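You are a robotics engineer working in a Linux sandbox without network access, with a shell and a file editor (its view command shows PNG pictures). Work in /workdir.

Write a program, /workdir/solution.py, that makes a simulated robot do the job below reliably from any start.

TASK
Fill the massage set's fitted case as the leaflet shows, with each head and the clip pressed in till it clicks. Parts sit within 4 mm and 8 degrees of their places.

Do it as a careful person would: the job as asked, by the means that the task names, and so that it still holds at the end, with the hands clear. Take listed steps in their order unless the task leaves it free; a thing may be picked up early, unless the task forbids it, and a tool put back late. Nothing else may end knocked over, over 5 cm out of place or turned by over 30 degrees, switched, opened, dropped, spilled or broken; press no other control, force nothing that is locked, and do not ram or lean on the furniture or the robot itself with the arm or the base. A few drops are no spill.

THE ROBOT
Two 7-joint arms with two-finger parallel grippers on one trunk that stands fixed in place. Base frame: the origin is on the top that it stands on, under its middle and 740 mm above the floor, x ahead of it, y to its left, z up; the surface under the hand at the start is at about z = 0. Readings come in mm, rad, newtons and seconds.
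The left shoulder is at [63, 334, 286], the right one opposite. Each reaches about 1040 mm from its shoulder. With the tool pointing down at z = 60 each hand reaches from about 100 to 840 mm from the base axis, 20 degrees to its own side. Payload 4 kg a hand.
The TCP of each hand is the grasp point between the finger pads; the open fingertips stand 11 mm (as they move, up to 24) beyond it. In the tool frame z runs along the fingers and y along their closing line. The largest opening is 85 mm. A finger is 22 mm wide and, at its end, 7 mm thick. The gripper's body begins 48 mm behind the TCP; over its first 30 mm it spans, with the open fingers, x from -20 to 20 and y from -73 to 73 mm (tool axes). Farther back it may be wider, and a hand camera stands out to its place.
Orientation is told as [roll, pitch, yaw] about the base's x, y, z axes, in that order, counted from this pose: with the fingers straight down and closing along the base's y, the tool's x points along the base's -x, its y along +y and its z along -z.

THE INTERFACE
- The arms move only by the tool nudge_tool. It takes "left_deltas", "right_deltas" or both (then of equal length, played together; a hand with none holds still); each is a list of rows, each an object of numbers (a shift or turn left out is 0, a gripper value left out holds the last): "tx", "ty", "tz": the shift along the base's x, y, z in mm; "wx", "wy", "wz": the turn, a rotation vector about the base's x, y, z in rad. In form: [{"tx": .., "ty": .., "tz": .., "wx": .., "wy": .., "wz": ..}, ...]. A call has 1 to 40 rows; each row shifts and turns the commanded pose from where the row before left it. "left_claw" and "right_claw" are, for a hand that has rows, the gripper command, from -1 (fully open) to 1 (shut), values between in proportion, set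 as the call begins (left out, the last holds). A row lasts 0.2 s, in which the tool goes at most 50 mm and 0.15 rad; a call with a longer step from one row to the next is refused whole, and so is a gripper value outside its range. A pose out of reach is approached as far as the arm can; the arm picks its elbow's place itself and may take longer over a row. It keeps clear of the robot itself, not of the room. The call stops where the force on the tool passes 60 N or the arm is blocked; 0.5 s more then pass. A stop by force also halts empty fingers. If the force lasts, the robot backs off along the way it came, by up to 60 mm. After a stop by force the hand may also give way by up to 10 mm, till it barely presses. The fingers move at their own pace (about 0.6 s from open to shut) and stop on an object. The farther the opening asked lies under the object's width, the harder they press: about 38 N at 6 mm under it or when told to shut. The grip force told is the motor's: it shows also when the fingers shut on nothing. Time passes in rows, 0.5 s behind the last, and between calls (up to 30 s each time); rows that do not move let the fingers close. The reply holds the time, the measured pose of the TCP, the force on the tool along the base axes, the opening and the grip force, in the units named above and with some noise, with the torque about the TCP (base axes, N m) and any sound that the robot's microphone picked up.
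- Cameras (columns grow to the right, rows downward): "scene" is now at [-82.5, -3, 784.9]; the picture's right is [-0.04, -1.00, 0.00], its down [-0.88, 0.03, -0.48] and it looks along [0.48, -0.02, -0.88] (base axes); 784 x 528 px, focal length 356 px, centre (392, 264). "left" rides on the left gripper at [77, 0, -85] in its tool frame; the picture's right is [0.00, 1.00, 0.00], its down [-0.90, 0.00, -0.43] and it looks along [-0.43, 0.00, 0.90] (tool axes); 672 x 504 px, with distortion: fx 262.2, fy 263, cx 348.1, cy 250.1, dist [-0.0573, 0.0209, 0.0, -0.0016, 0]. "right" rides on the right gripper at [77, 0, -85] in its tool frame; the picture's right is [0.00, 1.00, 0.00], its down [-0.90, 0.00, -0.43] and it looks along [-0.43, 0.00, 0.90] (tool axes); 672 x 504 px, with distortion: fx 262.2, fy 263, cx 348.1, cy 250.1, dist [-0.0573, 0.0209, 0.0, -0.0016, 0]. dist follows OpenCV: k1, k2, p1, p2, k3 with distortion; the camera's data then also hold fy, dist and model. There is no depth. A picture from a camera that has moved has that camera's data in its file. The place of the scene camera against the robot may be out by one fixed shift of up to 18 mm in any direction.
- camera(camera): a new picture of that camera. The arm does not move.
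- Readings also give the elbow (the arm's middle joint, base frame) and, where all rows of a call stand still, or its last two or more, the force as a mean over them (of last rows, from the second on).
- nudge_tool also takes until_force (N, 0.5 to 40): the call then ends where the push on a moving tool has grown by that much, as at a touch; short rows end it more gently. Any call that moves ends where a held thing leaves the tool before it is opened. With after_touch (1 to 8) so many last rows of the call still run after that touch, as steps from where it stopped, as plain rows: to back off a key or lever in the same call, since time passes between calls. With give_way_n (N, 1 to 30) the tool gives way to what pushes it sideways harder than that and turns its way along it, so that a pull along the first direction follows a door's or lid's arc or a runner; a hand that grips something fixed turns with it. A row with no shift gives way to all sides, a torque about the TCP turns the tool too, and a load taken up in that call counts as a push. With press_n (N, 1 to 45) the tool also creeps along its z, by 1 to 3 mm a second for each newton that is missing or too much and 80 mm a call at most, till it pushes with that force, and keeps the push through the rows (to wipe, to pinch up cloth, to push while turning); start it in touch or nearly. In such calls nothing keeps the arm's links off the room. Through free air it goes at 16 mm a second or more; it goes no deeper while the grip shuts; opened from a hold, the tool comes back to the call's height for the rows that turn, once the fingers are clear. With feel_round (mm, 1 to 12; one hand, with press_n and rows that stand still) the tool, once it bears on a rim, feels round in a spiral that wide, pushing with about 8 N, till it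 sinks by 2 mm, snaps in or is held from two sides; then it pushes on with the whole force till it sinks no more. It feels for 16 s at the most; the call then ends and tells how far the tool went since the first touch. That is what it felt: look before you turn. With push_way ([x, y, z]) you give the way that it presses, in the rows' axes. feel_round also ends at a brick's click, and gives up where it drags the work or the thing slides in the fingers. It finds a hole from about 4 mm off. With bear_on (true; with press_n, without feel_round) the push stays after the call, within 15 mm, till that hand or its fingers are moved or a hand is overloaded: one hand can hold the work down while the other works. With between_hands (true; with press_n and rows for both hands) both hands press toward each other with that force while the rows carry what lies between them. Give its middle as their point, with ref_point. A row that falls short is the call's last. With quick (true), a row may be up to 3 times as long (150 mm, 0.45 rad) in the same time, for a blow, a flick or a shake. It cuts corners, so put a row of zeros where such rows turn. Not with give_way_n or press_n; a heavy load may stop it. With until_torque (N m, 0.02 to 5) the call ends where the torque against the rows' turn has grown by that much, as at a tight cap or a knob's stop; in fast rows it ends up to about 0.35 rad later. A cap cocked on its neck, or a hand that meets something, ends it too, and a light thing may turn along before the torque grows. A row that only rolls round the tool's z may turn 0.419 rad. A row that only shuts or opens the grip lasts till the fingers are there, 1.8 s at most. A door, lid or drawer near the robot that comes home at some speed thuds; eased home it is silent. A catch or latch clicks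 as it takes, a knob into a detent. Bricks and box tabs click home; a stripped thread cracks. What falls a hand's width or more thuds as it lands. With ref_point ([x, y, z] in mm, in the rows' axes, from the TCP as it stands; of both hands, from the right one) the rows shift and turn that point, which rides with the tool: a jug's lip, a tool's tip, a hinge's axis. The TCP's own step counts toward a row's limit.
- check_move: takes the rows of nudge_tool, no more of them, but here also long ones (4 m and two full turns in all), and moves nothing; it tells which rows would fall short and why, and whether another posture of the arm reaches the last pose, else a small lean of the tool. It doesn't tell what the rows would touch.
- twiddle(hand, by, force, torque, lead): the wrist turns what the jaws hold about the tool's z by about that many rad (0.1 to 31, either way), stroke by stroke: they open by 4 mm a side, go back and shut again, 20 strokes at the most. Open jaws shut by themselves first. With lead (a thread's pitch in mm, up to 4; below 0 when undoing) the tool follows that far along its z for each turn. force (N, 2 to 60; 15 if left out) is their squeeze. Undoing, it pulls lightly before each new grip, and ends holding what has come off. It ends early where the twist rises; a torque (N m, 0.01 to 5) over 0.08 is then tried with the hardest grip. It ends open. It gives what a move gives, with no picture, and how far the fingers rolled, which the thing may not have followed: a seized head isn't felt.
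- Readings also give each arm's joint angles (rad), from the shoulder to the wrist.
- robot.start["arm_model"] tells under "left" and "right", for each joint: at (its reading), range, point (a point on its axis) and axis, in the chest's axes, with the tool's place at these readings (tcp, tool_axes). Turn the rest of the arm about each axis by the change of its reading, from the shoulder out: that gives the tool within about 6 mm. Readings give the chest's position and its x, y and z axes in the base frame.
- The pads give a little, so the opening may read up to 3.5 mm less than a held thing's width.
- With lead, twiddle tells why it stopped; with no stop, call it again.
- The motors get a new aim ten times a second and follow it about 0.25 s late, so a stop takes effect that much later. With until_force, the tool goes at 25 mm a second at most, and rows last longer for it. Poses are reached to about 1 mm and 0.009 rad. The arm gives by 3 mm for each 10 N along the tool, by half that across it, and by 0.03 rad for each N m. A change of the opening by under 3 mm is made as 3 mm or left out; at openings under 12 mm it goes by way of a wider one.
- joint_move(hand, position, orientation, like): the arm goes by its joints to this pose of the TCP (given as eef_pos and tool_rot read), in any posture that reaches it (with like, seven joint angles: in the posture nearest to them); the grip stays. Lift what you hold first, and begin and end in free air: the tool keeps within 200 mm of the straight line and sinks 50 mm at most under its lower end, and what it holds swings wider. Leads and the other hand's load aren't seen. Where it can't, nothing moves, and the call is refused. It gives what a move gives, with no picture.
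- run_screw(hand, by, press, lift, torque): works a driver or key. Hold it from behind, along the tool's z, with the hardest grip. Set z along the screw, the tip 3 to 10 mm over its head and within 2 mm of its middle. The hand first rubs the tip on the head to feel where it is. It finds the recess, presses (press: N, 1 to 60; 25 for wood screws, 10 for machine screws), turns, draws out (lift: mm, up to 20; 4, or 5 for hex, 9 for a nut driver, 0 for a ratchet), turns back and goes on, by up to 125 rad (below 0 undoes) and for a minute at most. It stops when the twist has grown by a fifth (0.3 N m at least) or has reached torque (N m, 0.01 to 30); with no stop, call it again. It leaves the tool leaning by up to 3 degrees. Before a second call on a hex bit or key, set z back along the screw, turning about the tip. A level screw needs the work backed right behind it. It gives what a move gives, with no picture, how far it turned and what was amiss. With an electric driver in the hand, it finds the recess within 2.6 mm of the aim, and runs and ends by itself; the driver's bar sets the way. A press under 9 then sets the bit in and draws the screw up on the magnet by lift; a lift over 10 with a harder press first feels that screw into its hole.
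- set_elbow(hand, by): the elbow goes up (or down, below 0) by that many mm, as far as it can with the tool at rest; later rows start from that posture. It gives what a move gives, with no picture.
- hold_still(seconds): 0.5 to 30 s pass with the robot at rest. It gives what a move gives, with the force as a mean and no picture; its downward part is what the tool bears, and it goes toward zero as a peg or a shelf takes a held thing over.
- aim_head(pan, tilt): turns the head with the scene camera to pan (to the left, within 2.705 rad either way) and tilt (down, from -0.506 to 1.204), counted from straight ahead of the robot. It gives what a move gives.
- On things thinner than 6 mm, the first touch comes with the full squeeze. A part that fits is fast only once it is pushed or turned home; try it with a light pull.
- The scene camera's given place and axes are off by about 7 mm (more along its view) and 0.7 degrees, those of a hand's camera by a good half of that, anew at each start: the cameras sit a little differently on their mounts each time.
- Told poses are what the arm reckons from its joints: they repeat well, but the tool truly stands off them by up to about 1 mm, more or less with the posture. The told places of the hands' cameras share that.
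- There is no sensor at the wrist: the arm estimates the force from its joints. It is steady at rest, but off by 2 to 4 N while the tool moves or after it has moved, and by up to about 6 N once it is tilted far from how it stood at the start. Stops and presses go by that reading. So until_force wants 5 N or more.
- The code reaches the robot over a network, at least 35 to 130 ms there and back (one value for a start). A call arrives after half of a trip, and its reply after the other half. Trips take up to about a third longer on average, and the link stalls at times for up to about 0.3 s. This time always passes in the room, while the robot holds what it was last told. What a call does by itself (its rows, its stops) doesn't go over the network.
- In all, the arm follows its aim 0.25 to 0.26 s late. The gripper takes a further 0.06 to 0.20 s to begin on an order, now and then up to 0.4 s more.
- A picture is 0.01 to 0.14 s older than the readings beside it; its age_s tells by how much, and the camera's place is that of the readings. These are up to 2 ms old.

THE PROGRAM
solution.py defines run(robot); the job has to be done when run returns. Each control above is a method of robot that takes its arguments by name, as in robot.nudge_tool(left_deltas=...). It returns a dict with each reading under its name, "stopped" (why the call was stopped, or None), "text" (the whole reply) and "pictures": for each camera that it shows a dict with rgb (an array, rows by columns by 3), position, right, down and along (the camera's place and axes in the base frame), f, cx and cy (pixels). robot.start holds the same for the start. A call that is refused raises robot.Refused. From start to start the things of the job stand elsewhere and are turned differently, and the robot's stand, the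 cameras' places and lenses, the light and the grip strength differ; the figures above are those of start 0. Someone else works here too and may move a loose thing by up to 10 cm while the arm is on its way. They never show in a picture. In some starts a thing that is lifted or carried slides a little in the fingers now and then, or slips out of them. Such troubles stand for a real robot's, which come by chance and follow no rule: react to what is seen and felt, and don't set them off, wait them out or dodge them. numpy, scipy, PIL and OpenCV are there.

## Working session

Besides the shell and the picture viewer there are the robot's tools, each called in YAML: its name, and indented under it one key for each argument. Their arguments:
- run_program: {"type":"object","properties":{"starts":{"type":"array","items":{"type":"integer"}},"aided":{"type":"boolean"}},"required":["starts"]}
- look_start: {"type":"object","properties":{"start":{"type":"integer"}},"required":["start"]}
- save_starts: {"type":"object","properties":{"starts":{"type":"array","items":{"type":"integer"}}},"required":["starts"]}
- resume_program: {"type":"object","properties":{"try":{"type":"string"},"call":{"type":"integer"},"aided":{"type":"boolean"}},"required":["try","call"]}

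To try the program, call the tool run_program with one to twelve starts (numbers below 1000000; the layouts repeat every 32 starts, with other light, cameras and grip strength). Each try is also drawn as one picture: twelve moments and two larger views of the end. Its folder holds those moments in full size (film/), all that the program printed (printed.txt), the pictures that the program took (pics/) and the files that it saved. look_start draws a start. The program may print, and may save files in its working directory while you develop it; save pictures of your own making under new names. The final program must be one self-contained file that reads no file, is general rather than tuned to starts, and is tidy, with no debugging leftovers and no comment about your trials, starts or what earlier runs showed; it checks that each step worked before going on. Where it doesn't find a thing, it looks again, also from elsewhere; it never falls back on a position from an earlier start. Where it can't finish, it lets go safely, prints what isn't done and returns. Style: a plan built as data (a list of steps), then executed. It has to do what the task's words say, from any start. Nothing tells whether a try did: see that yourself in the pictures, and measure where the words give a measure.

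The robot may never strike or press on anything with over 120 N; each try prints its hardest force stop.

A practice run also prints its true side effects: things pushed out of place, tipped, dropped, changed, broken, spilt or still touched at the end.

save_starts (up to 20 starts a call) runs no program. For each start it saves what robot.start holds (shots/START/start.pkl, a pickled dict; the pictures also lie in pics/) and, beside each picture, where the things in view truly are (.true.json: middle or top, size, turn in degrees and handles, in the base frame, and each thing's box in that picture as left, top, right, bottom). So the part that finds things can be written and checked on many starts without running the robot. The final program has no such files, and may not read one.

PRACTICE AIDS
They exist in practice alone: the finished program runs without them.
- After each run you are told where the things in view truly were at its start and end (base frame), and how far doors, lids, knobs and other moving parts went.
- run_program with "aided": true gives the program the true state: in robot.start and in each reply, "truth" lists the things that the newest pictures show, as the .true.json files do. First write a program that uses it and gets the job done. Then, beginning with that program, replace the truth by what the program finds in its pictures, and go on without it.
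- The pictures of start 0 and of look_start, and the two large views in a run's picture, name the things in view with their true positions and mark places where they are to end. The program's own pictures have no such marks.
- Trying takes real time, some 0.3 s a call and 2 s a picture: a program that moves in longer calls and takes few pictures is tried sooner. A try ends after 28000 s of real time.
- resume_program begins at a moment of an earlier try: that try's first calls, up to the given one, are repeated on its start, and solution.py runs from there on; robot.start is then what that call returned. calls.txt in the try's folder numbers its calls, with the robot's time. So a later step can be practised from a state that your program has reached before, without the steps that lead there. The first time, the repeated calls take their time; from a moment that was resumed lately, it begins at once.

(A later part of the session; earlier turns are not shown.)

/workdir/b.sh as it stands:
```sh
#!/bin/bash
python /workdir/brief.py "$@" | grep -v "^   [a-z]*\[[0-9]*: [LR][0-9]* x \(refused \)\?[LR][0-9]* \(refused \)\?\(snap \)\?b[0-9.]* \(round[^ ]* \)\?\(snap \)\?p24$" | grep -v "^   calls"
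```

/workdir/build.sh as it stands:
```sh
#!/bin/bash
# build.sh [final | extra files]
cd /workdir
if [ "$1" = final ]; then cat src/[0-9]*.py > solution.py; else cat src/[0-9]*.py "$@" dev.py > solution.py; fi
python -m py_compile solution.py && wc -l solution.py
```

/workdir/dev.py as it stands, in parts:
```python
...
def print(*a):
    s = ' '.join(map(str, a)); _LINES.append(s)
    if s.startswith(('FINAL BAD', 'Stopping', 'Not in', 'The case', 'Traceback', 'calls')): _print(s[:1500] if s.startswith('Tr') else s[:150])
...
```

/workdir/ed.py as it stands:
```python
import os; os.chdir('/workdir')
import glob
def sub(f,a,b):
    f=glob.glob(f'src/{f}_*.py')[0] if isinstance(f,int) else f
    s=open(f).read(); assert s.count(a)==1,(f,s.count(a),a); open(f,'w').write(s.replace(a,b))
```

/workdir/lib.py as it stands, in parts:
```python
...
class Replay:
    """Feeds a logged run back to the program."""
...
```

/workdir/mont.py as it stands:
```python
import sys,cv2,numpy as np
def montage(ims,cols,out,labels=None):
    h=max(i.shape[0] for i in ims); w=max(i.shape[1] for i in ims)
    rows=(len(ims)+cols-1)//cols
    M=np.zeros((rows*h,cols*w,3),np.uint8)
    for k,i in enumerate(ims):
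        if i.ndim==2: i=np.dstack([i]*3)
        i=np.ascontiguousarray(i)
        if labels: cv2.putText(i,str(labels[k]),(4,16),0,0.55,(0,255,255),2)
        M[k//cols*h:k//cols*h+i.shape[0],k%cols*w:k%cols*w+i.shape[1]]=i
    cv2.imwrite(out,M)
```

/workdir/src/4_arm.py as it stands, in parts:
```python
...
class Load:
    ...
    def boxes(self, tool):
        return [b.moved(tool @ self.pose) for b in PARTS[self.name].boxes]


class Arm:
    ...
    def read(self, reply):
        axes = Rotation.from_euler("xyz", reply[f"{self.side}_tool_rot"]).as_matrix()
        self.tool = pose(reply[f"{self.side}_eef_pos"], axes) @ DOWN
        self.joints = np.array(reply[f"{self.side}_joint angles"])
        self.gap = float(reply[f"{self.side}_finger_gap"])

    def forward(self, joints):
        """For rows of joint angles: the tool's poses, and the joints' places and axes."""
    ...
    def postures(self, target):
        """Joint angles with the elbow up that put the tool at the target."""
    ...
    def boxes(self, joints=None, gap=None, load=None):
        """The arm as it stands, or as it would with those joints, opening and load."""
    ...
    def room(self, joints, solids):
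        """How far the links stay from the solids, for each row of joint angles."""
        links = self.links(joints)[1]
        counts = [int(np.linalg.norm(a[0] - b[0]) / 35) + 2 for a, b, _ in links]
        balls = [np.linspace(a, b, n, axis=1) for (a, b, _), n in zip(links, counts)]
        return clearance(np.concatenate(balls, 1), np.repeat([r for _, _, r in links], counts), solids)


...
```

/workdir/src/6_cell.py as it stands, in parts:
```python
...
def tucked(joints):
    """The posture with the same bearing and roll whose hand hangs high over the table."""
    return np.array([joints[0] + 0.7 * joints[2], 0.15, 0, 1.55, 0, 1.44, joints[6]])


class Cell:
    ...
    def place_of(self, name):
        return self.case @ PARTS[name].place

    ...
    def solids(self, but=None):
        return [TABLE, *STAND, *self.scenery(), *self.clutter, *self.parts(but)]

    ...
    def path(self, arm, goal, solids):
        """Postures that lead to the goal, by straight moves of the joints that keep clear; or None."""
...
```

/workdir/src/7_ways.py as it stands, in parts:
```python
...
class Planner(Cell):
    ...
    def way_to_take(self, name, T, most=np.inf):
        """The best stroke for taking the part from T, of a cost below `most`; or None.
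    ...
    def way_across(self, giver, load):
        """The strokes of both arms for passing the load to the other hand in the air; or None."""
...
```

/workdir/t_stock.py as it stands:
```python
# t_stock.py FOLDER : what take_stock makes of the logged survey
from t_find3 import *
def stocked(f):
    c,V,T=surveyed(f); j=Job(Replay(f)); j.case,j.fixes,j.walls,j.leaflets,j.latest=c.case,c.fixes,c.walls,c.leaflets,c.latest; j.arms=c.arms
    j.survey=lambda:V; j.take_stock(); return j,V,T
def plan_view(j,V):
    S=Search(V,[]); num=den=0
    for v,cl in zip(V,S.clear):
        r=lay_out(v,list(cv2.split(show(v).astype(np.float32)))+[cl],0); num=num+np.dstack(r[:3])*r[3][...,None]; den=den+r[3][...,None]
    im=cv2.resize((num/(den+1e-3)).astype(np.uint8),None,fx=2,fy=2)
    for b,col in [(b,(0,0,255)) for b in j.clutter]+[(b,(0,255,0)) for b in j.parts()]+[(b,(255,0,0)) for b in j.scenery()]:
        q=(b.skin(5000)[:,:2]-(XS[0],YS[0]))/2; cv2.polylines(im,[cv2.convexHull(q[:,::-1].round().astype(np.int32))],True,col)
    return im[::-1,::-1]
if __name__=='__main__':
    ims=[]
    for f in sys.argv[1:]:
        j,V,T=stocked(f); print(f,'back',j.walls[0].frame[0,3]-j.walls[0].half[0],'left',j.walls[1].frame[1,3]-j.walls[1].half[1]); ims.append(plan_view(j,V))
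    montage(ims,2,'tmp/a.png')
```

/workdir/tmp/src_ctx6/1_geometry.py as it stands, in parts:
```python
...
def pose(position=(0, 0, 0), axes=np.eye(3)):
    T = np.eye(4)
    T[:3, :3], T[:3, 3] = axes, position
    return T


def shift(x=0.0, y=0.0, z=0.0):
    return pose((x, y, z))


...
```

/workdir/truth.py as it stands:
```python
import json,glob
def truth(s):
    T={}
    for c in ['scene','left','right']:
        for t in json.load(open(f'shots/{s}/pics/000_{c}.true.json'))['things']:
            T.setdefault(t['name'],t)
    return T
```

run_program:
  starts: [64,68,69,71,73,74]
  aided: true

```text
start 64: the program ran to its end; ended at 923 s after 476 calls; force stops 0; side effects: none; picture: runs/026_start64/film.png
truly, at the start (base frame, mm): fitted case middle [253.0, -145.0, 15.0], turned 1.0 degrees; display massage gun middle [359.0, 132.0, 24.0], turned 154.0 degrees; battery pack middle [428.0, 350.0, 18.0], turned 61.0 degrees; charger middle [513.0, -627.0, 32.0], turned 15.0 degrees; oil bottle middle [435.0, -418.0, 38.0], turned 86.0 degrees; ball head middle [275.0, -430.0, 16.0], turned -76.0 degrees; flat head middle [176.0, -500.0, 15.0], turned 58.0 degrees; bullet head middle [280.0, -329.0, 12.0], turned 60.0 degrees; fork head middle [499.0, -255.0, 10.0], turned 146.0 degrees; cushion head middle [611.0, -424.0, 18.0], turned 84.0 degrees; wedge head middle [463.0, -348.0, 11.0], turned 76.0 degrees; dome head middle [358.0, -320.0, 14.0], turned 77.0 degrees; holding clip middle [207.0, 159.0, 10.0], turned 92.0 degrees; leaflet middle [629.0, -140.0, 133.0], turned -93.0 degrees; bulb cage middle [365.0, -675.0, 38.0], turned -90.0 degrees; pink shade middle [265.0, -675.0, 9.0], turned -90.0 degrees
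truly, at the end (base frame, mm): fitted case middle [253.0, -145.0, 15.0], turned 0.0 degrees; display massage gun middle [173.0, -174.0, 36.0], turned -2.0 degrees; battery pack middle [293.0, -195.0, 30.0], turned 0.0 degrees; charger middle [377.0, -222.0, 44.0], turned 0.0 degrees; oil bottle middle [379.0, -150.0, 50.0], turned 116.0 degrees; ball head middle [100.0, -64.0, 45.0], turned 42.0 degrees; flat head middle [151.0, -64.0, 38.0], turned -93.0 degrees; bullet head middle [202.0, -63.0, 46.0], turned -88.0 degrees; fork head middle [253.0, -63.0, 45.0], turned 1.0 degrees; cushion head middle [304.0, -63.0, 41.0], turned -179.0 degrees; wedge head middle [355.0, -62.0, 45.0], turned 0.0 degrees; dome head middle [406.0, -62.0, 38.0], turned 101.0 degrees; holding clip middle [142.0, -191.0, 39.0], turned 0.0 degrees; leaflet middle [629.0, -140.0, 133.0], turned -93.0 degrees
The case is filled.
calls 476 clock 923.1 real 567 cpu 106

start 68: the program ran to its end; ended at 875 s after 471 calls; force stops 0; side effects: none; picture: runs/026_start68/film.png
truly, at the start (base frame, mm): fitted case middle [389.0, 209.0, 15.0], turned -90.0 degrees; display massage gun middle [153.0, 612.0, 24.0], turned 133.0 degrees; battery pack middle [470.0, 505.0, 18.0], turned 19.0 degrees; charger middle [427.0, -120.0, 32.0], turned 3.0 degrees; oil bottle middle [672.0, -167.0, 38.0], turned -164.0 degrees; ball head middle [276.0, -139.0, 16.0], turned 101.0 degrees; flat head middle [585.0, -81.0, 15.0], turned -155.0 degrees; bullet head middle [352.0, -66.0, 12.0], turned -2.0 degrees; fork head middle [207.0, 48.0, 10.0], turned -30.0 degrees; cushion head middle [519.0, -248.0, 18.0], turned 152.0 degrees; wedge head middle [133.0, -44.0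, 11.0], turned -135.0 degrees; dome head middle [267.0, -57.0, 14.0], turned 103.0 degrees; holding clip middle [164.0, 264.0, 10.0], turned -76.0 degrees; leaflet middle [633.0, 222.0, 133.0], turned -88.0 degrees; bulb cage middle [365.0, -375.0, 38.0], turned -90.0 degrees; pink shade middle [265.0, -375.0, 9.0], turned -90.0 degrees
truly, at the end (base frame, mm): fitted case middle [389.0, 209.0, 15.0], turned -90.0 degrees; display massage gun middle [362.0, 289.0, 36.0], turned -90.0 degrees; battery pack middle [339.0, 168.0, 30.0], turned -90.0 degrees; charger middle [312.0, 83.0, 44.0], turned 90.0 degrees; oil bottle middle [383.0, 85.0, 50.0], turned -148.0 degrees; ball head middle [471.0, 362.0, 45.0], turned 138.0 degrees; flat head middle [471.0, 311.0, 38.0], turned 173.0 degrees; bullet head middle [471.0, 261.0, 46.0], turned 179.0 degrees; fork head middle [471.0, 209.0, 45.0], turned 90.0 degrees; cushion head middle [471.0, 158.0, 41.0], turned -180.0 degrees; wedge head middle [471.0, 107.0, 45.0], turned 90.0 degrees; dome head middle [471.0, 56.0, 38.0], turned -180.0 degrees; holding clip middle [344.0, 321.0, 39.0], turned 90.0 degrees; leaflet middle [633.0, 222.0, 133.0], turned -88.0 degrees
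The case is filled.
calls 471 clock 875.1 real 568 cpu 111

start 69: the program ran to its end; ended at 897 s after 488 calls; force stops 0; side effects: none; picture: runs/026_start69/film.png
truly, at the start (base frame, mm): fitted case middle [384.0, 136.0, 15.0], turned -90.0 degrees; display massage gun middle [76.0, 175.0, 24.0], turned -101.0 degrees; battery pack middle [343.0, 596.0, 18.0], turned -143.0 degrees; charger middle [327.0, -100.0, 32.0], turned 126.0 degrees; oil bottle middle [595.0, -309.0, 38.0], turned -68.0 degrees; ball head middle [539.0, -175.0, 16.0], turned -158.0 degrees; flat head middle [454.0, -233.0, 15.0], turned 43.0 degrees; bullet head middle [98.0, -51.0, 12.0], turned -111.0 degrees; fork head middle [343.0, -196.0, 10.0], turned 53.0 degrees; cushion head middle [472.0, -320.0, 18.0], turned -105.0 degrees; wedge head middle [336.0, -307.0, 11.0], turned -92.0 degrees; dome head middle [208.0, -171.0, 14.0], turned -107.0 degrees; holding clip middle [475.0, 455.0, 10.0], turned 111.0 degrees; leaflet middle [631.0, 94.0, 133.0], turned -86.0 degrees; bulb cage middle [365.0, -425.0, 38.0], turned -90.0 degrees; bulb cage middle [365.0, -515.0, 38.0], turned -90.0 degrees
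truly, at the end (base frame, mm): fitted case middle [384.0, 135.0, 15.0], turned -90.0 degrees; display massage gun middle [356.0, 214.0, 36.0], turned -89.0 degrees; battery pack middle [334.0, 94.0, 30.0], turned 90.0 degrees; charger middle [308.0, 11.0, 44.0], turned 90.0 degrees; oil bottle middle [379.0, 10.0, 50.0], turned -41.0 degrees; ball head middle [466.0, 288.0, 45.0], turned -89.0 degrees; flat head middle [466.0, 237.0, 38.0], turned 151.0 degrees; bullet head middle [466.0, 186.0, 46.0], turned -179.0 degrees; fork head middle [466.0, 135.0, 45.0], turned 90.0 degrees; cushion head middle [466.0, 84.0, 41.0], turned 179.0 degrees; wedge head middle [466.0, 34.0, 45.0], turned 90.0 degrees; dome head middle [466.0, -17.0, 37.0], turned -170.0 degrees; holding clip middle [339.0, 247.0, 39.0], turned 90.0 degrees; leaflet middle [631.0, 94.0, 133.0], turned -86.0 degrees; bulb cage middle [365.0, -425.0, 38.0], turned -90.0 degrees
The case is filled.
calls 488 clock 897.3 real 584 cpu 117

start 71: the program ran to its end; ended at 1048 s after 547 calls; force stops 0; side effects: none; picture: runs/026_start71/film.png
truly, at the start (base frame, mm): fitted case middle [370.0, -130.0, 15.0], turned -90.0 degrees; display massage gun middle [276.0, 187.0, 24.0], turned 86.0 degrees; battery pack middle [190.0, -90.0, 18.0], turned -4.0 degrees; charger middle [110.0, -570.0, 32.0], turned 168.0 degrees; oil bottle middle [444.0, -375.0, 38.0], turned -3.0 degrees; ball head middle [165.0, -242.0, 16.0], turned -152.0 degrees; flat head middle [448.0, -562.0, 15.0], turned -58.0 degrees; bullet head middle [225.0, -373.0, 12.0], turned 118.0 degrees; fork head middle [347.0, -523.0, 10.0], turned 151.0 degrees; cushion head middle [378.0,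 -414.0, 18.0], turned -45.0 degrees; wedge head middle [257.0, -552.0, 11.0], turned -1.0 degrees; dome head middle [189.0, -488.0, 14.0], turned -66.0 degrees; holding clip middle [484.0, 184.0, 10.0], turned -127.0 degrees; leaflet middle [631.0, -146.0, 133.0], turned -87.0 degrees; bulb cage middle [365.0, -675.0, 38.0], turned -90.0 degrees; bulb cage middle [365.0, -765.0, 38.0], turned -90.0 degrees
truly, at the end (base frame, mm): fitted case middle [370.0, -130.0, 15.0], turned -90.0 degrees; display massage gun middle [343.0, -49.0, 36.0], turned -90.0 degrees; battery pack middle [322.0, -171.0, 30.0], turned 89.0 degrees; charger middle [291.0, -257.0, 44.0], turned -90.0 degrees; oil bottle middle [364.0, -256.0, 50.0], turned 1.0 degrees; ball head middle [452.0, 23.0, 45.0], turned -136.0 degrees; flat head middle [452.0, -28.0, 38.0], turned 135.0 degrees; bullet head middle [452.0, -80.0, 46.0], turned 168.0 degrees; fork head middle [452.0, -130.0, 45.0], turned 90.0 degrees; cushion head middle [452.0, -181.0, 41.0], turned -90.0 degrees; wedge head middle [452.0, -232.0, 45.0], turned 90.0 degrees; dome head middle [452.0, -283.0, 38.0], turned 167.0 degrees; holding clip middle [325.0, -18.0, 39.0], turned 90.0 degrees; leaflet middle [631.0, -146.0, 133.0], turned -87.0 degrees
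The case is filled.
calls 547 clock 1047.2 real 633 cpu 135

start 73: the program ran to its end; ended at 864 s after 463 calls; force stops 0; side effects: none; picture: runs/026_start73/film.png
truly, at the start (base frame, mm): fitted case middle [397.0, 163.0, 15.0], turned -94.0 degrees; display massage gun middle [311.0, 569.0, 24.0], turned -87.0 degrees; battery pack middle [466.0, 479.0, 18.0], turned 160.0 degrees; charger middle [454.0, -155.0, 32.0], turned 175.0 degrees; oil bottle middle [299.0, -325.0, 38.0], turned -173.0 degrees; ball head middle [203.0, -110.0, 16.0], turned 97.0 degrees; flat head middle [406.0, -307.0, 15.0], turned -33.0 degrees; bullet head middle [398.0, -235.0, 12.0], turned 43.0 degrees; fork head middle [193.0, 103.0, 10.0], turned -70.0 degrees; cushion head middle [666.0, -178.0, 18.0], turned 17.0 degrees; wedge head middle [61.0, -240.0, 11.0], turned -71.0 degrees; dome head middle [357.0, -128.0, 14.0], turned 112.0 degrees; holding clip middle [312.0, 420.0, 10.0], turned -176.0 degrees; bulb cage middle [365.0, -425.0, 38.0], turned -90.0 degrees; leaflet middle [649.0, 144.0, 133.0], turned -90.0 degrees; bulb cage middle [365.0, -515.0, 38.0], turned -90.0 degrees
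truly, at the end (base frame, mm): fitted case middle [397.0, 163.0, 15.0], turned -94.0 degrees; display massage gun middle [373.0, 246.0, 36.0], turned -95.0 degrees; battery pack middle [344.0, 126.0, 30.0], turned 86.0 degrees; charger middle [312.0, 42.0, 44.0], turned -93.0 degrees; oil bottle middle [383.0, 40.0, 50.0], turned 150.0 degrees; ball head middle [489.0, 310.0, 45.0], turned -93.0 degrees; flat head middle [485.0, 259.0, 38.0], turned 178.0 degrees; bullet head middle [482.0, 208.0, 46.0], turned 175.0 degrees; fork head middle [479.0, 157.0, 45.0], turned 86.0 degrees; cushion head middle [475.0, 107.0, 41.0], turned -94.0 degrees; wedge head middle [472.0, 56.0, 45.0], turned 87.0 degrees; dome head middle [469.0, 5.0, 38.0], turned 176.0 degrees; holding clip middle [359.0, 278.0, 39.0], turned 87.0 degrees; leaflet middle [649.0, 144.0, 133.0], turned -90.0 degrees
The case is filled.
calls 463 clock 863.9 real 556 cpu 108

start 74: the program ran to its end; ended at 960 s after 503 calls; force stops 0; side effects: none; picture: runs/026_start74/film.png
truly, at the start (base frame, mm): fitted case middle [320.0, 55.0, 15.0], turned -177.0 degrees; display massage gun middle [152.0, 544.0, 24.0], turned 177.0 degrees; battery pack middle [441.0, 309.0, 18.0], turned -12.0 degrees; charger middle [540.0, -410.0, 32.0], turned 14.0 degrees; oil bottle middle [445.0, -209.0, 38.0], turned 75.0 degrees; ball head middle [307.0, -254.0, 16.0], turned -120.0 degrees; flat head middle [462.0, -111.0, 15.0], turned 156.0 degrees; bullet head middle [445.0, -360.0, 12.0], turned -132.0 degrees; fork head middle [271.0, -138.0, 10.0], turned 9.0 degrees; cushion head middle [609.0, -221.0, 18.0], turned 34.0 degrees; wedge head middle [161.0, -265.0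, 11.0], turned -63.0 degrees; dome head middle [514.0, -312.0, 14.0], turned 77.0 degrees; holding clip middle [206.0, 294.0, 10.0], turned -158.0 degrees; bulb cage middle [365.0, -425.0, 38.0], turned -90.0 degrees; bulb cage middle [365.0, -515.0, 38.0], turned -90.0 degrees; bulb cage middle [465.0, -570.0, 38.0], turned -90.0 degrees
truly, at the end (base frame, mm): fitted case middle [320.0, 55.0, 15.0], turned -176.0 degrees; display massage gun middle [399.0, 88.0, 36.0], turned -176.0 degrees; battery pack middle [277.0, 100.0, 30.0], turned 4.0 degrees; charger middle [190.0, 124.0, 44.0], turned -176.0 degrees; oil bottle middle [195.0, 51.0, 50.0], turned 138.0 degrees; flat head middle [427.0, -21.0, 38.0], turned -177.0 degrees; bullet head middle [376.0, -24.0, 46.0], turned 94.0 degrees; fork head middle [325.0, -27.0, 45.0], turned -176.0 degrees; cushion head middle [274.0, -30.0, 41.0], turned 93.0 degrees; wedge head middle [223.0, -33.0, 45.0], turned -177.0 degrees; dome head middle [172.0, -37.0, 38.0], turned 97.0 degrees; holding clip middle [429.0, 107.0, 39.0], turned 4.0 degrees; leaflet middle [642.0, 133.0, 133.0], turned -90.0 degrees
The case is filled.
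calls 503 clock 959.9 real 597 cpu 116
```

```bash
cd /workdir && ./b.sh 026 | cut -c1-250; grep -h FINAL runs/026*/dbg.txt | cut -c1-220
```

```text
026_start64 stock []
   FINAL OK worst 1.5 unseen 0
026_start68 stock []
   gun[35: L0 touch <the gun is not where it was> FIND[43 found [ 0.1 -0.5 -0.1] tilt0 z0.0 L0 L1 b12.9 Lt h-0.1 Lt h-0.5 Rt h0.1
   FINAL OK worst 1.5 unseen 0
026_start69 stock [('gun', '5')]
   gun[37: R0 R0 R0 b23.4 round[-0.7,-0.7,-8.9] Rt h0.0 Rt h-0.1 Rt h0.0
   clip[76: L0 <the clip is not where it was> FIND[84 found [-1.4 -0.3  1.3] tilt90 z0.0 L2 x R1 b14.6 snap p24
   FINAL OK worst 2.2 unseen 0
026_start71 stock []
   bullet[193: L0 <the bullet is not where it was> FIND[202 found [-0.6 -0.1  2.6] tilt90 z-2.0 L8 L8 touch R8 x L0 b19.3 snap p24
   cushion[305: R0 x <there is no free way for the left arm> x <there is no free way for the left arm> x <there is no free way for the left arm> x <there is no free way for the left arm> x <there is no free way for the left arm> x L1 b18.2 snap p24
   dome[394: R15 R15 touch L15 x R0 b17.9 snap p24
   FINAL OK worst 2.2 unseen 0
026_start73 stock []
   FINAL OK worst 2.3 unseen 0
026_start74 stock []
   battery[377: L0 L0 b27.1 round[-1.5,3.0,-6.0] Rt h1.8 Rt h14.0 p18 <the battery stands 14 mm too high> R0 R0 R8 b12.2 round[0.2,-2.4,-0.2] Rt h-0.7 Rt h-0.5
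   FINAL OK worst 1.7 unseen 0
FINAL OK gun 1.2/0/2 clip 1.5/0/0 ball 1.0/0/0 flat 1.0/1/0 bullet 0.0/1/0 fork 0.0/0/1 cushion 0.0/0/0 wedge 1.0/0/0 dome 1.1/0/0 battery 1.5/0/0 charger 1.4/0/0 bottle 1.1/0/0
FINAL OK gun 1.2/0/0 clip 0.1/0/0 ball 0.0/0/0 flat 0.0/1/0 bullet 1.0/2/0 fork 0.0/1/0 cushion 0.0/0/0 wedge 0.0/0/0 dome 0.5/1/0 battery 1.1/0/0 charger 1.4/0/0 bottle 1.5/0/0
FINAL OK gun 1.7/0/1 clip 0.1/0/0 ball 0.0/0/0 flat 0.0/1/0 bullet 0.0/0/0 fork 0.0/0/0 cushion 0.0/0/0 wedge 1.0/1/0 dome 1.1/0/0 battery 1.1/0/0 charger 2.2/0/0 bottle 0.5/0/0
FINAL OK gun 1.0/0/0 clip 0.1/0/0 ball 0.0/1/0 flat 0.0/1/0 bullet 1.0/1/0 fork 0.0/0/0 cushion 0.0/1/0 wedge 0.0/0/0 dome 0.5/0/0 battery 1.1/0/1 charger 2.2/0/0 bottle 1.5/0/0
FINAL OK gun 1.8/0/1 clip 0.9/0/1 ball 0.5/0/0 flat 0.9/1/0 bullet 0.4/2/0 fork 0.3/1/0 cushion 0.6/1/0 wedge 0.6/1/1 dome 1.1/1/0 battery 1.4/0/0 charger 2.3/0/1 bottle 1.5/0/0
FINAL OK gun 0.7/0/0 clip 0.8/0/0 ball 0.9/0/0 flat 1.4/1/0 bullet 1.0/1/0 fork 0.7/0/0 cushion 0.9/1/0 wedge 1.3/0/1 dome 1.3/0/0 battery 1.7/0/0 charger 0.2/0/0 bottle 0.6/0/0
```

```bash
cd /workdir && grep -n "===== cushion" -A26 runs/026_start71/dbg.txt | cut -c1-170; python - <<'E'
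from lib import *
R=Replay('026_start71')
for n,name,kw,r in R.log[296:330]:
    if name=='joint_move': print(n,kw['hand'],np.round(kw['position']),np.round(kw['like'],2), 'refused' in r)
E
```

```text
108:[305 607s] ===== cushion
109-[305 607s] stroke right cushion at [ 377. -413.   28.] lean 0 w 58.0 cost 6.8
110-[308 616s]  refit (0.96 n112 1.4/0.2) [-1.5 -0.9 -0.3]
111-[311 621s]  refit (0.83 n180 1.2/0.1) [-2.  -2.  -0.2]
112-[314 626s] handover [370.  -7. 167.] [ -0. -25.  10. -69. -69. -69.]
113-[315 628s] park left
114-cushion: there is no free way for the left arm
115-[317 637s] handover [370.  -7. 167.] [ -0. -25.  10. -69.  69.  69.]
116-cushion: there is no free way for the left arm
117-[318 638s] handover [430.  -7. 167.] [ -0. -25.  10. -69. -69. -69.]
118-cushion: there is no free way for the left arm
119-[319 640s] handover [430.  -7. 167.] [ -0. -25.  10. -69.  69.  69.]
120-cushion: there is no free way for the left arm
121-[320 641s] handover [370.  83. 167.] [ -0. -25.  10. -69. -69. -69.]
122-cushion: there is no free way for the left arm
123-[321 644s] handover [370.  83. 167.] [ -0. -25.  10. -69.  69.  69.]
124-[326 655s]  load 2 (0.18 n35 0.0/0.0) (0.90 n182 1.5/1.5) [ 1.  -0.6  0.6  1.3 -0.   0.9] err [0.4 0.8 0.8] tilt 44/45 gap 58.0
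125-[335 664s]  load 2 (0.34 n74 0.0/0.0) (0.96 n218 1.0/0.9) [-0.7 -0.  -0.8  0.6  0.7  0. ] err [0.5 1.6 0.9] tilt 45/45 gap 34.9
126-[335 664s] stroke left cushion at [ 452. -182.   65.] lean 1 w 35 cost 0.5
127-[335 664s] park right
128-[340 678s]  load 1 (0.96 n105 0.0/0.0) (0.98 n107 0.2/0.2) [ 0. -0.  0.  0. -0.  0.] err [0.4 0.2 2.4] tilt 0/0 gap 34.9
129-[346 686s]  feel {'force': 10, 'step': 3} miss [ 0.37  0.44 19.33] F [0.  1.  3.2] gap 34.9 True bottom 18.2
130-   TEXT 347 nudge_tool ['heard: snap']
131-[347 689s]  feel {'force': 24, 'step': 2} miss [ 3.69 -4.42 28.31] F [-0.1  1.8  2.4] gap 34.9 True bottom 13.9
132-[351 694s]  SEAT cushion
133-[351 694s] ===== wedge
134-[351 694s] stroke right wedge at [ 255. -532.   27.] lean 8 w 20 cost 3.2
307 right [ 377. -413.  128.] [-0.82  0.42 -0.72  2.13  0.42  0.73  0.61] False
316 left [418. 218. 352.] [0.3  0.15 0.   1.55 0.   1.44 0.69] False
317 right [370.  -7. 167.] [ 0.32  0.45  0.    2.22 -1.39  0.75  0.88] False
318 right [370.  -7. 167.] [ 0.32  0.45  0.    2.22 -1.39  0.75  0.88] False
319 right [430.  -7. 167.] [ 0.27  0.53  0.    2.03 -1.25  0.8   0.75] False
320 right [430.  -7. 167.] [ 0.27  0.53  0.    2.03 -1.25  0.8   0.75] False
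321 right [370.  83. 167.] [ 0.56  0.5   0.    2.09 -1.49  0.65  0.75] False
322 right [370.  83. 167.] [ 0.56  0.5   0.    2.09 -1.49  0.65  0.75] False
323 left [435. 340. 352.] [-0.03  0.15  0.    1.55  0.    1.44  2.38] False
324 left [370. 150. 220.] [-0.07  0.29  0.07  2.2  -0.96  1.06  2.38] False
```

```bash
cd /workdir && cat > tmp/p71.py <<'E'
import sys; sys.path.insert(0,'/workdir')
from t_stock import *
j,V,T=stocked('026_start71')
R=Replay('026_start71')
for n in ('gun','clip','ball','flat','bullet','fork'): j.poses[n]=j.place_of(n)
def at(i):
    for a in j.arms.values(): a.read(R.get(i))
at(306); st=j.way_to_take('cushion',j.poses.pop('cushion'))
at(314); L,Rr=j.arms['left'],j.arms['right']; Rr.load=st.load
g,t=j.way_across(Rr,Rr.load); print(g.end[:3,3],t.postures, t.opening)
at(317); print(L.joints,L.gap)
sol=j.solids()+Rr.boxes()
ends=np.array([L.joints,t.postures[0]])
print('ends room',j.room(L,ends,sol), j.room(L,ends,Rr.boxes()), j.room(L,ends,j.solids()))
print(j.path(L,t.postures[0],sol), j.path(L,t.postures[0],j.solids()))
for a,b in ((L.joints,t.postures[0]),(tucked(t.postures[0]),t.postures[0]),(L.joints,tucked(t.postures[0]))):
    q=np.linspace(a,b,12); print(j.room(L,q,Rr.boxes()).round(), j.room(L,q,j.solids()).round()); print(L.forward(q)[0][:,:3,3].round().T)
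E
python tmp/p71.py
```

```text
[370.    -7.62 167.62] [[ 0.21  0.29  0.06  2.19 -1.13  0.91 -0.87]
 [ 0.29  0.42  0.    2.22 -1.33  0.77 -0.73]] 49
[ 0.31  0.15  0.02  1.55 -0.01  1.44  0.69] 48.8
ends room [35.   15.37] [35.   15.37] [35. 35.]
None [[ 0.21  0.29  0.06  2.19 -1.13  0.91 -0.87]]
[35. 35. 35. 35. 35. 35. 35. 26. 15.  6.  7. 15.] [35. 35. 35. 35. 35. 35. 35. 35. 35. 35. 35. 35.]
[[419. 407. 395. 385. 376. 369. 365. 363. 362. 364. 367. 370.]
 [218. 194. 171. 150. 129. 111.  95.  81.  71.  64.  60.  60.]
 [352. 331. 312. 297. 285. 274. 265. 257. 249. 240. 231. 220.]]
[35. 35. 35. 35. 35. 35. 35. 32. 20. 15.  9. 15.] [35. 35. 35. 35. 35. 35. 35. 35. 35. 35. 35. 35.]
[[423. 411. 400. 390. 381. 374. 369. 366. 365. 366. 368. 370.]
 [235. 209. 184. 161. 139. 119. 101.  86.  74.  66.  61.  60.]
 [352. 330. 312. 297. 285. 274. 265. 257. 249. 240. 231. 220.]]
[35. 35. 35. 35. 35. 35. 35. 35. 35. 35. 35. 35.] [35. 35. 35. 35. 35. 35. 35. 35. 35. 35. 35. 35.]
[[419. 419. 420. 420. 420. 421. 421. 422. 422. 422. 423. 423.]
 [218. 219. 221. 222. 224. 225. 227. 229. 230. 232. 233. 235.]
 [352. 352. 352. 352. 352. 352. 352. 352. 352. 352. 352. 352.]]
```

```bash
cd /workdir && python - <<'E'
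from ed import sub
sub(6,'for way in (shift(z=90), shift(-60, 0, 180)):','for way in (shift(z=90), shift(-60, 0, 180), pose(-80 * tool[:3, 2])):')
E
python tmp/p71.py | sed -n 4,7p; ./build.sh; grep -h "no free way\|can't get out\|fell short\|falls short\|refused:" runs/02[0-6]*/dbg.txt | cut -c1-100 | sed 's/^[a-z]*: //' | sort | uniq -c | sort -rn
```

```text
ends room [35.   15.37] [35.   15.37] [35. 35.]
[[ 0.11  0.17  0.15  2.12 -0.93  1.13 -0.99]
 [ 0.21  0.29  0.06  2.19 -1.13  0.91 -0.87]] [[ 0.21  0.29  0.06  2.19 -1.13  0.91 -0.87]]
[35. 35. 35. 35. 35. 35. 35. 26. 15.  6.  7. 15.] [35. 35. 35. 35. 35. 35. 35. 35. 35. 35. 35. 35.]
2078 solution.py
      7 there is no free way for the left arm
      1 the left hand fell short by 3 mm and 0 degrees
```

run_program:
  starts: [76,77,78,79,80,81]
  aided: true

```text
start 76: the program ran to its end; ended at 900 s after 482 calls; force stops 0; side effects: none; picture: runs/027_start76/film.png
truly, at the start (base frame, mm): fitted case middle [388.0, 72.0, 15.0], turned -91.0 degrees; display massage gun middle [270.0, 494.0, 24.0], turned 133.0 degrees; battery pack middle [495.0, 406.0, 18.0], turned -23.0 degrees; charger middle [496.0, -161.0, 32.0], turned 85.0 degrees; oil bottle middle [416.0, -212.0, 38.0], turned 108.0 degrees; ball head middle [271.0, -259.0, 16.0], turned 125.0 degrees; flat head middle [601.0, -348.0, 15.0], turned -10.0 degrees; bullet head middle [489.0, -311.0, 12.0], turned -19.0 degrees; fork head middle [121.0, -63.0, 10.0], turned 83.0 degrees; cushion head middle [117.0, -233.0, 18.0], turned 105.0 degrees; wedge head middle [372.0, -352.0, 11.0], turned 49.0 degrees; dome head middle [227.0, -53.0, 14.0], turned -39.0 degrees; holding clip middle [72.0, 179.0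, 10.0], turned 65.0 degrees; leaflet middle [640.0, 110.0, 133.0], turned -89.0 degrees; bulb cage middle [365.0, -475.0, 38.0], turned -90.0 degrees; bulb cage middle [365.0, -565.0, 38.0], turned -90.0 degrees
truly, at the end (base frame, mm): fitted case middle [387.0, 72.0, 15.0], turned -90.0 degrees; display massage gun middle [359.0, 153.0, 36.0], turned -91.0 degrees; battery pack middle [336.0, 30.0, 30.0], turned -90.0 degrees; charger middle [309.0, -54.0, 44.0], turned 90.0 degrees; oil bottle middle [382.0, -54.0, 50.0], turned 165.0 degrees; ball head middle [470.0, 224.0, 45.0], turned -87.0 degrees; flat head middle [470.0, 173.0, 38.0], turned -179.0 degrees; bullet head middle [469.0, 121.0, 46.0], turned -180.0 degrees; fork head middle [469.0, 71.0, 45.0], turned 90.0 degrees; cushion head middle [468.0, 20.0, 41.0], turned 179.0 degrees; wedge head middle [468.0, -31.0, 45.0], turned 89.0 degrees; dome head middle [468.0, -82.0, 38.0], turned 87.0 degrees; holding clip middle [342.0, 184.0, 39.0], turned 90.0 degrees; leaflet middle [640.0, 110.0, 133.0], turned -89.0 degrees
The case is filled.
calls 482 clock 899.6 real 576 cpu 107

start 77: the program ran to its end; ended at 569 s after 269 calls; force stops 0; side effects: none; picture: runs/027_start77/film.png
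truly, at the start (base frame, mm): fitted case middle [385.0, 83.0, 15.0], turned -93.0 degrees; display massage gun middle [316.0, 403.0, 24.0], turned -172.0 degrees; battery pack middle [474.0, 442.0, 18.0], turned -61.0 degrees; charger middle [207.0, -359.0, 32.0], turned -126.0 degrees; oil bottle middle [187.0, -261.0, 38.0], turned 152.0 degrees; ball head middle [325.0, -263.0, 16.0], turned 30.0 degrees; flat head middle [350.0, -180.0, 15.0], turned -2.0 degrees; bullet head middle [512.0, -169.0, 12.0], turned 162.0 degrees; fork head middle [419.0, -179.0, 10.0], turned -80.0 degrees; cushion head middle [380.0, -351.0, 18.0], turned 88.0 degrees; wedge head middle [210.0, -118.0, 11.0], turned -89.0 degrees; dome head middle [417.0, -244.0, 14.0], turned 16.0 degrees; holding clip middle [106.0, 194.0, 10.0], turned 132.0 degrees; leaflet middle [639.0, 97.0, 133.0], turned -88.0 degrees; bulb cage middle [365.0, -475.0, 38.0], turned -90.0 degrees; bulb cage middle [365.0, -565.0, 38.0], turned -90.0 degrees
truly, at the end (base frame, mm): fitted case middle [385.0, 83.0, 15.0], turned -93.0 degrees; display massage gun middle [361.0, 165.0, 36.0], turned -94.0 degrees; battery pack middle [474.0, 442.0, 18.0], turned -61.0 degrees; charger middle [207.0, -359.0, 32.0], turned -126.0 degrees; oil bottle middle [187.0, -261.0, 38.0], turned 152.0 degrees; ball head middle [474.0, 232.0, 45.0], turned 88.0 degrees; flat head middle [472.0, 181.0, 38.0], turned 160.0 degrees; bullet head middle [469.0, 129.0, 46.0], turned 177.0 degrees; fork head middle [288.0, -122.0, 18.0], turned -176.0 degrees; cushion head middle [380.0, -351.0, 18.0], turned 88.0 degrees; wedge head middle [210.0, -118.0, 11.0], turned -89.0 degrees; dome head middle [418.0, -246.0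, 13.0], turned -35.0 degrees; holding clip middle [346.0, 197.0, 39.0], turned 87.0 degrees; leaflet middle [639.0, 97.0, 133.0], turned -88.0 degrees
Stopping: there is no way on for the fork.
Not in the case: fork, cushion, wedge, dome, battery, charger, bottle.
FINAL BAD ['fork', 'cushion', 'wedge', 'dome', 'battery', 'charger', 'bottle'] gun 0.3/0/1 clip 0.3/0/0 ball 1.0/1/0 flat 0.5/0/0 bullet 0.8/2/0 fork 
calls 269 clock 568.9 real 460 cpu 129

start 78: the program ran to its end; ended at 1140 s after 590 calls; force stops 0; side effects: none; picture: runs/027_start78/film.png
truly, at the start (base frame, mm): fitted case middle [323.0, 281.0, 15.0], turned 178.0 degrees; display massage gun middle [106.0, 545.0, 24.0], turned -86.0 degrees; battery pack middle [459.0, 474.0, 18.0], turned 75.0 degrees; charger middle [455.0, -298.0, 32.0], turned -94.0 degrees; oil bottle middle [393.0, 92.0, 38.0], turned 152.0 degrees; ball head middle [362.0, -131.0, 16.0], turned 157.0 degrees; flat head middle [509.0, -124.0, 15.0], turned 17.0 degrees; bullet head middle [474.0, -215.0, 12.0], turned 151.0 degrees; fork head middle [315.0, 6.0, 10.0], turned -104.0 degrees; cushion head middle [579.0, -172.0, 18.0], turned -95.0 degrees; wedge head middle [218.0, -12.0, 11.0], turned -121.0 degrees; dome head middle [267.0, -262.0, 14.0], turned 179.0 degrees; holding clip middle [445.0, 608.0, 10.0], turned 106.0 degrees; leaflet middle [636.0, 170.0, 133.0], turned -90.0 degrees; bulb cage middle [365.0, -375.0, 38.0], turned -90.0 degrees
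truly, at the end (base frame, mm): fitted case middle [323.0, 281.0, 15.0], turned 178.0 degrees; display massage gun middle [405.0, 304.0, 36.0], turned 176.0 degrees; battery pack middle [285.0, 330.0, 30.0], turned -4.0 degrees; charger middle [200.0, 364.0, 44.0], turned -2.0 degrees; oil bottle middle [199.0, 290.0, 50.0], turned 166.0 degrees; ball head middle [472.0, 193.0, 45.0], turned 178.0 degrees; flat head middle [421.0, 195.0, 38.0], turned -134.0 degrees; bullet head middle [370.0, 197.0, 46.0], turned -102.0 degrees; fork head middle [320.0, 199.0, 45.0], turned 178.0 degrees; cushion head middle [269.0, 201.0, 41.0], turned -92.0 degrees; wedge head middle [218.0, 203.0, 45.0], turned 178.0 degrees; dome head middle [167.0, 206.0, 38.0], turned -107.0 degrees; holding clip middle [437.0, 321.0, 39.0], turned 178.0 degrees
The case is filled.
calls 590 clock 1139.7 real 687 cpu 149

start 79: the program ran to its end; ended at 935 s after 487 calls; force stops 0; side effects: none; picture: runs/027_start79/film.png
truly, at the start (base frame, mm): fitted case middle [394.0, 170.0, 15.0], turned -88.0 degrees; display massage gun middle [288.0, 607.0, 24.0], turned 95.0 degrees; battery pack middle [501.0, 467.0, 18.0], turned -48.0 degrees; charger middle [170.0, -245.0, 32.0], turned 55.0 degrees; oil bottle middle [410.0, -124.0, 38.0], turned 171.0 degrees; ball head middle [140.0, -100.0, 16.0], turned -6.0 degrees; flat head middle [413.0, -193.0, 15.0], turned -179.0 degrees; bullet head middle [240.0, -251.0, 12.0], turned -110.0 degrees; fork head middle [483.0, -106.0, 10.0], turned 0.0 degrees; cushion head middle [609.0, -187.0, 18.0], turned -100.0 degrees; wedge head middle [280.0, -109.0, 11.0], turned 169.0 degrees; dome head middle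 [407.0, -263.0, 14.0], turned 177.0 degrees; holding clip middle [175.0, 255.0, 10.0], turned -93.0 degrees; bulb cage middle [365.0, -375.0, 38.0], turned -90.0 degrees; leaflet middle [643.0, 134.0, 133.0], turned -90.0 degrees; bulb cage middle [365.0, -465.0, 38.0], turned -90.0 degrees
truly, at the end (base frame, mm): fitted case middle [394.0, 170.0, 15.0], turned -88.0 degrees; display massage gun middle [364.0, 249.0, 36.0], turned -88.0 degrees; battery pack middle [345.0, 127.0, 30.0], turned -88.0 degrees; charger middle [321.0, 44.0, 44.0], turned 93.0 degrees; oil bottle middle [395.0, 45.0, 50.0], turned -129.0 degrees; ball head middle [470.0, 327.0, 45.0], turned -108.0 degrees; flat head middle [472.0, 275.0, 38.0], turned 84.0 degrees; bullet head middle [474.0, 224.0, 46.0], turned -176.0 degrees; fork head middle [476.0, 173.0, 45.0], turned 93.0 degrees; cushion head middle [478.0, 123.0, 41.0], turned -178.0 degrees; wedge head middle [480.0, 71.0, 45.0], turned 93.0 degrees; dome head middle [482.0, 21.0, 38.0], turned 83.0 degrees; holding clip middle [345.0, 281.0, 39.0], turned 93.0 degrees; leaflet middle [643.0, 134.0, 133.0], turned -90.0 degrees
The case is filled.
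calls 487 clock 934.6 real 613 cpu 135

start 80: the program ran to its end; ended at 850 s after 465 calls; force stops 0; side effects: none; picture: runs/027_start80/film.png
truly, at the start (base frame, mm): fitted case middle [380.0, 105.0, 15.0], turned -91.0 degrees; display massage gun middle [292.0, 486.0, 24.0], turned 151.0 degrees; battery pack middle [483.0, 432.0, 18.0], turned -34.0 degrees; charger middle [319.0, -252.0, 32.0], turned -8.0 degrees; oil bottle middle [449.0, -392.0, 38.0], turned 65.0 degrees; ball head middle [236.0, -312.0, 16.0], turned -83.0 degrees; flat head middle [309.0, -167.0, 15.0], turned -120.0 degrees; bullet head middle [408.0, -156.0, 12.0], turned 39.0 degrees; fork head middle [199.0, -171.0, 10.0], turned 149.0 degrees; cushion head middle [167.0, -26.0, 18.0], turned -41.0 degrees; wedge head middle [561.0, -325.0, 11.0], turned -49.0 degrees; dome head middle [359.0, -315.0, 14.0], turned -168.0 degrees; holding clip middle [107.0, 220.0, 10.0], turned -108.0 degrees; leaflet middle [633.0, 38.0, 133.0], turned -92.0 degrees; bulb cage middle [365.0, -475.0, 38.0], turned -90.0 degrees; pink shade middle [265.0, -475.0, 9.0], turned -90.0 degrees
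truly, at the end (base frame, mm): fitted case middle [380.0, 105.0, 15.0], turned -91.0 degrees; display massage gun middle [355.0, 186.0, 36.0], turned -92.0 degrees; battery pack middle [331.0, 66.0, 30.0], turned -92.0 degrees; charger middle [300.0, -18.0, 44.0], turned 88.0 degrees; oil bottle middle [371.0, -21.0, 50.0], turned 77.0 degrees; ball head middle [466.0, 256.0, 45.0], turned -88.0 degrees; flat head middle [464.0, 206.0, 38.0], turned 178.0 degrees; bullet head middle [463.0, 155.0, 46.0], turned 177.0 degrees; fork head middle [462.0, 103.0, 45.0], turned 88.0 degrees; cushion head middle [461.0, 52.0, 41.0], turned 178.0 degrees; wedge head middle [459.0, 2.0, 45.0], turned 89.0 degrees; dome head middle [458.0, -50.0, 38.0], turned 178.0 degrees; holding clip middle [337.0, 218.0, 39.0], turned 89.0 degrees; leaflet middle [633.0, 38.0, 133.0], turned -92.0 degrees; bulb cage middle [365.0, -475.0, 38.0], turned -90.0 degrees
The case is filled.
calls 465 clock 849.9 real 542 cpu 108

start 81: the program ran to its end; ended at 937 s after 472 calls; force stops 0; side effects: none; picture: runs/027_start81/film.png
truly, at the start (base frame, mm): fitted case middle [278.0, 122.0, 15.0], turned 180.0 degrees; display massage gun middle [247.0, 460.0, 24.0], turned 23.0 degrees; battery pack middle [538.0, 391.0, 18.0], turned -34.0 degrees; charger middle [430.0, -280.0, 32.0], turned 42.0 degrees; oil bottle middle [117.0, -145.0, 38.0], turned -163.0 degrees; ball head middle [424.0, -79.0, 16.0], turned 49.0 degrees; flat head middle [553.0, -225.0, 15.0], turned 13.0 degrees; bullet head middle [351.0, -366.0, 12.0], turned -166.0 degrees; fork head middle [481.0, -411.0, 10.0], turned -30.0 degrees; cushion head middle [502.0, -318.0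, 18.0], turned 120.0 degrees; wedge head middle [307.0, -140.0, 11.0], turned 98.0 degrees; dome head middle [426.0, -182.0, 14.0], turned 90.0 degrees; holding clip middle [422.0, 345.0, 10.0], turned -105.0 degrees; leaflet middle [615.0, 48.0, 133.0], turned -94.0 degrees; bulb cage middle [365.0, -475.0, 38.0], turned -90.0 degrees; bulb cage middle [365.0, -565.0, 38.0], turned -90.0 degrees
truly, at the end (base frame, mm): fitted case middle [278.0, 122.0, 15.0], turned 180.0 degrees; display massage gun middle [356.0, 149.0, 36.0], turned 180.0 degrees; battery pack middle [238.0, 170.0, 30.0], turned -180.0 degrees; charger middle [154.0, 199.0, 44.0], turned 180.0 degrees; oil bottle middle [153.0, 129.0, 50.0], turned 175.0 degrees; ball head middle [431.0, 39.0, 45.0], turned -180.0 degrees; flat head middle [379.0, 40.0, 38.0], turned -180.0 degrees; bullet head middle [329.0, 40.0, 46.0], turned -90.0 degrees; fork head middle [277.0, 40.0, 45.0], turned 0.0 degrees; cushion head middle [227.0, 40.0, 41.0], turned 90.0 degrees; wedge head middle [176.0, 40.0, 45.0], turned 180.0 degrees; dome head middle [125.0, 41.0, 38.0], turned -90.0 degrees; holding clip middle [390.0, 166.0, 39.0], turned 179.0 degrees; leaflet middle [615.0, 48.0, 133.0], turned -94.0 degrees
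The case is filled.
calls 472 clock 936.2 real 588 cpu 112
```

```bash
cd /workdir && ./b.sh 027 | cut -c1-250; grep -n "===== fork" -A26 runs/027_start77/dbg.txt | cut -c1-230; grep -n "stock" runs/027_start77/dbg.txt
```

```text
027_start76 stock []
   ball[113: L15 x refused refused R2 b18.3 snap p24
   FINAL OK worst 2.3 unseen 0
027_start77 stock []
   fork[224: L0 x <the left arm did not get through: stopped (left hand): the held thing left the t> <the fork slipped out of the fingers> FIND[235 found [-0.7  0.6  1.3] tilt74 z-8.0 <the fork can't be taken from where it seems to lie> FIND[254 foun
   FINAL BAD ['fork', 'cushion', 'wedge', 'dome', 'battery', 'charger', 'bottle'] gun 0.3/0/1 clip 0.3/0/0 ball 1.0/1/0 flat 0.5/0/0 bullet 0.8/2/0 fork 270.2/74/83 cushion 388.7/90/0 wedge 271.0/90/4 dome 178.4/81/0 battery 421.5/0/32 charger 334.8/
027_start78 stock []
   clip[75: L0 L0 touch R0 x L0 b15.0 snap p24
   flat[169: R8 thud <the right hand was stopped: stopped in row 3 (right hand): the held thing left t> <the flat slipped out of the fingers> FIND[182 found [ 0.2 -0.2  0.6] tilt78 z-15.0 L15 x R1 b16.6 snap p24
   wedge[350: L8 x R1 thud <the right arm did not get through: stopped (right hand): the held thing left the> <the wedge slipped out of the fingers> FIND[376 found [-0.2 -0.4  1. ] tilt90 z0.0 L16 x R0 b17.6 snap p24
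   dome[433: L0 x thud <the left arm did not get through: stopped (left hand): the held thing left the t> <the dome slipped out of the fingers> FIND[446 found [0.5 0.4 1. ] tilt81 z-8.0 L17 x R1 b27.6 round[0.4,0.1,-5.6] snap p24
   FINAL OK worst 2.2 unseen 0
027_start79 stock []
   ball[110: R23 x thud <the right arm did not get through: stopped (right hand): the held thing left the> <the ball slipped out of the fingers> FIND[121 found [ 0.7 -0.4  0.2] tilt78 z-14.0 R45 R33 b17.7 snap p24
   FINAL OK worst 1.7 unseen 0
027_start80 stock []
   FINAL OK worst 2.2 unseen 0
027_start81 stock []
   FINAL OK worst 2.9 unseen 0
80:[224 469s] ===== fork
81-[224 469s] stroke left fork at [ 441. -175.   26.] lean 0 w 20 cost 0.6
82-[224 469s] park right
83-[227 476s]  refit (0.95 n148 1.6/0.6) [0.5 1.2 0.1]
84-[230 480s]  refit (0.76 n206 0.7/0.1) [1.1 1.3 0.1]
85-[233 485s] handover [370.  28. 154.] [ 45.   0.  17. -71. -71.  68.]
86-   TEXT 235 joint_move ['stopped (left hand): the held thing left the tool; the commanded pose is now the measured one']
87-fork: the left arm did not get through: stopped (left hand): the held thing left the tool; the commanded pose is now the measured one
88-fork: the fork slipped out of the fingers
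89-[235 489s] FIND AGAIN fork
90-[239 491s] park left
91-[254 527s]  found [-0.7  0.6  1.3] {'name': 'fork head', 'centre': [288.0, -122.0, 18.0], 'size': [36.0, 20.0, 66.0], 'yaw': -176.0, 'tilt': 74, 'foot_top_z': [-8.0, 44.0]}
92-fork: the fork can't be taken from where it seems to lie
93-[254 527s] FIND AGAIN fork
94-[265 549s]  found [-0.4  0.7  2.2] {'name': 'fork head', 'centre': [288.0, -122.0, 18.0], 'size': [36.0, 20.0, 66.0], 'yaw': -176.0, 'tilt': 74, 'foot_top_z': [-8.0, 44.0]}
95-Stopping: there is no way on for the fork.
96-[265 549s] park right
97-Not in the case: fork, cushion, wedge, dome, battery, charger, bottle.
98-FINAL BAD ['fork', 'cushion', 'wedge', 'dome', 'battery', 'charger', 'bottle'] gun 0.3/0/1 clip 0.3/0/0 ball 1.0/1/0 flat 0.5/0/0 bullet 0.8/2/0 fork 270.2/74/83 cushion 388.7/90/0 wedge 271.0/90/4 dome 178.4/81/0 battery 421.5
99-calls 269 clock 568.9 real 460 cpu 129
3:[35 96s] stock {'gun': 1, 'clip': 3, 'ball': 1, 'flat': 1, 'bullet': 1, 'fork': 1, 'cushion': 1, 'wedge': 1, 'dome': 0, 'battery': 1, 'charger': 1, 'bottle': 1} clutter 25
```

```bash
cd /workdir && cat t_again.py | head -30; python - <<'E'
from lib import *
R=Replay('027_start77')
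ns=[n for n in R.files if 254<n<=265]; print(sorted(ns))
montage([cv2.imread(R.files[n]) for n in sorted(ns)[-4:]],2,'tmp/a.png')
E
```

```text
# t_again.py FOLDER name first last : search_for on the logged views
from lib import *
import pickle
def state(f,name,a,b):
    R=Replay(f); j=Job(R); rec=pickle.load(open(R.f+'/rec.pkl','rb')); V=[]; S=[]; T={}; T0={}
    end=min(n for n,k,_,r in R.log if k in('nudge_tool','check_move'))
    for i,(n,nm,kw,r) in enumerate(R.log):
        if n>b: break
        if 'refused' in r: continue
        if 'left_eef_pos' in r:
            for arm in j.arms.values(): arm.read(r)
        for t in r.get('truth') or []: T[t['name']]=t; T0.setdefault(t['name'],t)
        if r.get('pictures') and (n<end-3 or n>=a):
            for cam,p in R.get(i)['pictures'].items(): v=j.view(cam,p); v.n=n; (V if n>=a else S).append(v)
    j.case=j.find_case_anew([v for v in S if v.camera=='scene'])[0]; j.take_bearings(S[:3],12); j.take_bearings(S,0)
    for v in V: v.eye=v.told@j.fixes[v.camera]
    for n,p in PARTS.items():
        t=tname(T,n)
        if n!=name and t: j.poses[n]=j.place_of(n) if np.linalg.norm(carry(j.place_of(n),p.middle)-t['centre'])<6 else true_pose(n,t)
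    P0={}
    for n,p in PARTS.items():
        t=tname(T0,n)
        if t: P0[n]=true_pose(n,t)
    j.clutter=Search(S,j.scenery()+[b.moved(P) for n,P in P0.items() for b in PARTS[n].boxes]).clutter(); j.taken.add(name)
    return j,V,tname(T,name)
if __name__=='__main__':
    f,name,a=sys.argv[1],sys.argv[2],int(sys.argv[3]); j,V,t=state(f,name,a,max(map(int,sys.argv[4:]))); print(t); p=PARTS[name]; ims=[]
    for b in map(int,sys.argv[4:]):
        DEBUG.clear(); W=[v for v in V if v.n<=b]; t0=time.time(); w,T=j.search_for(name,W); print(b,'->',round(w,2),None if T is None else carry(T,p.middle),round(time.time()-t0),'s')
        for s,g in DEBUG: print('   ',round(s,2),round(g.share,2),g.count,carry(g.pose,p.middle).round(),round(angle_between(g.pose[:3,2],UP)))
[256, 257, 258, 260, 262, 264, 265]
```

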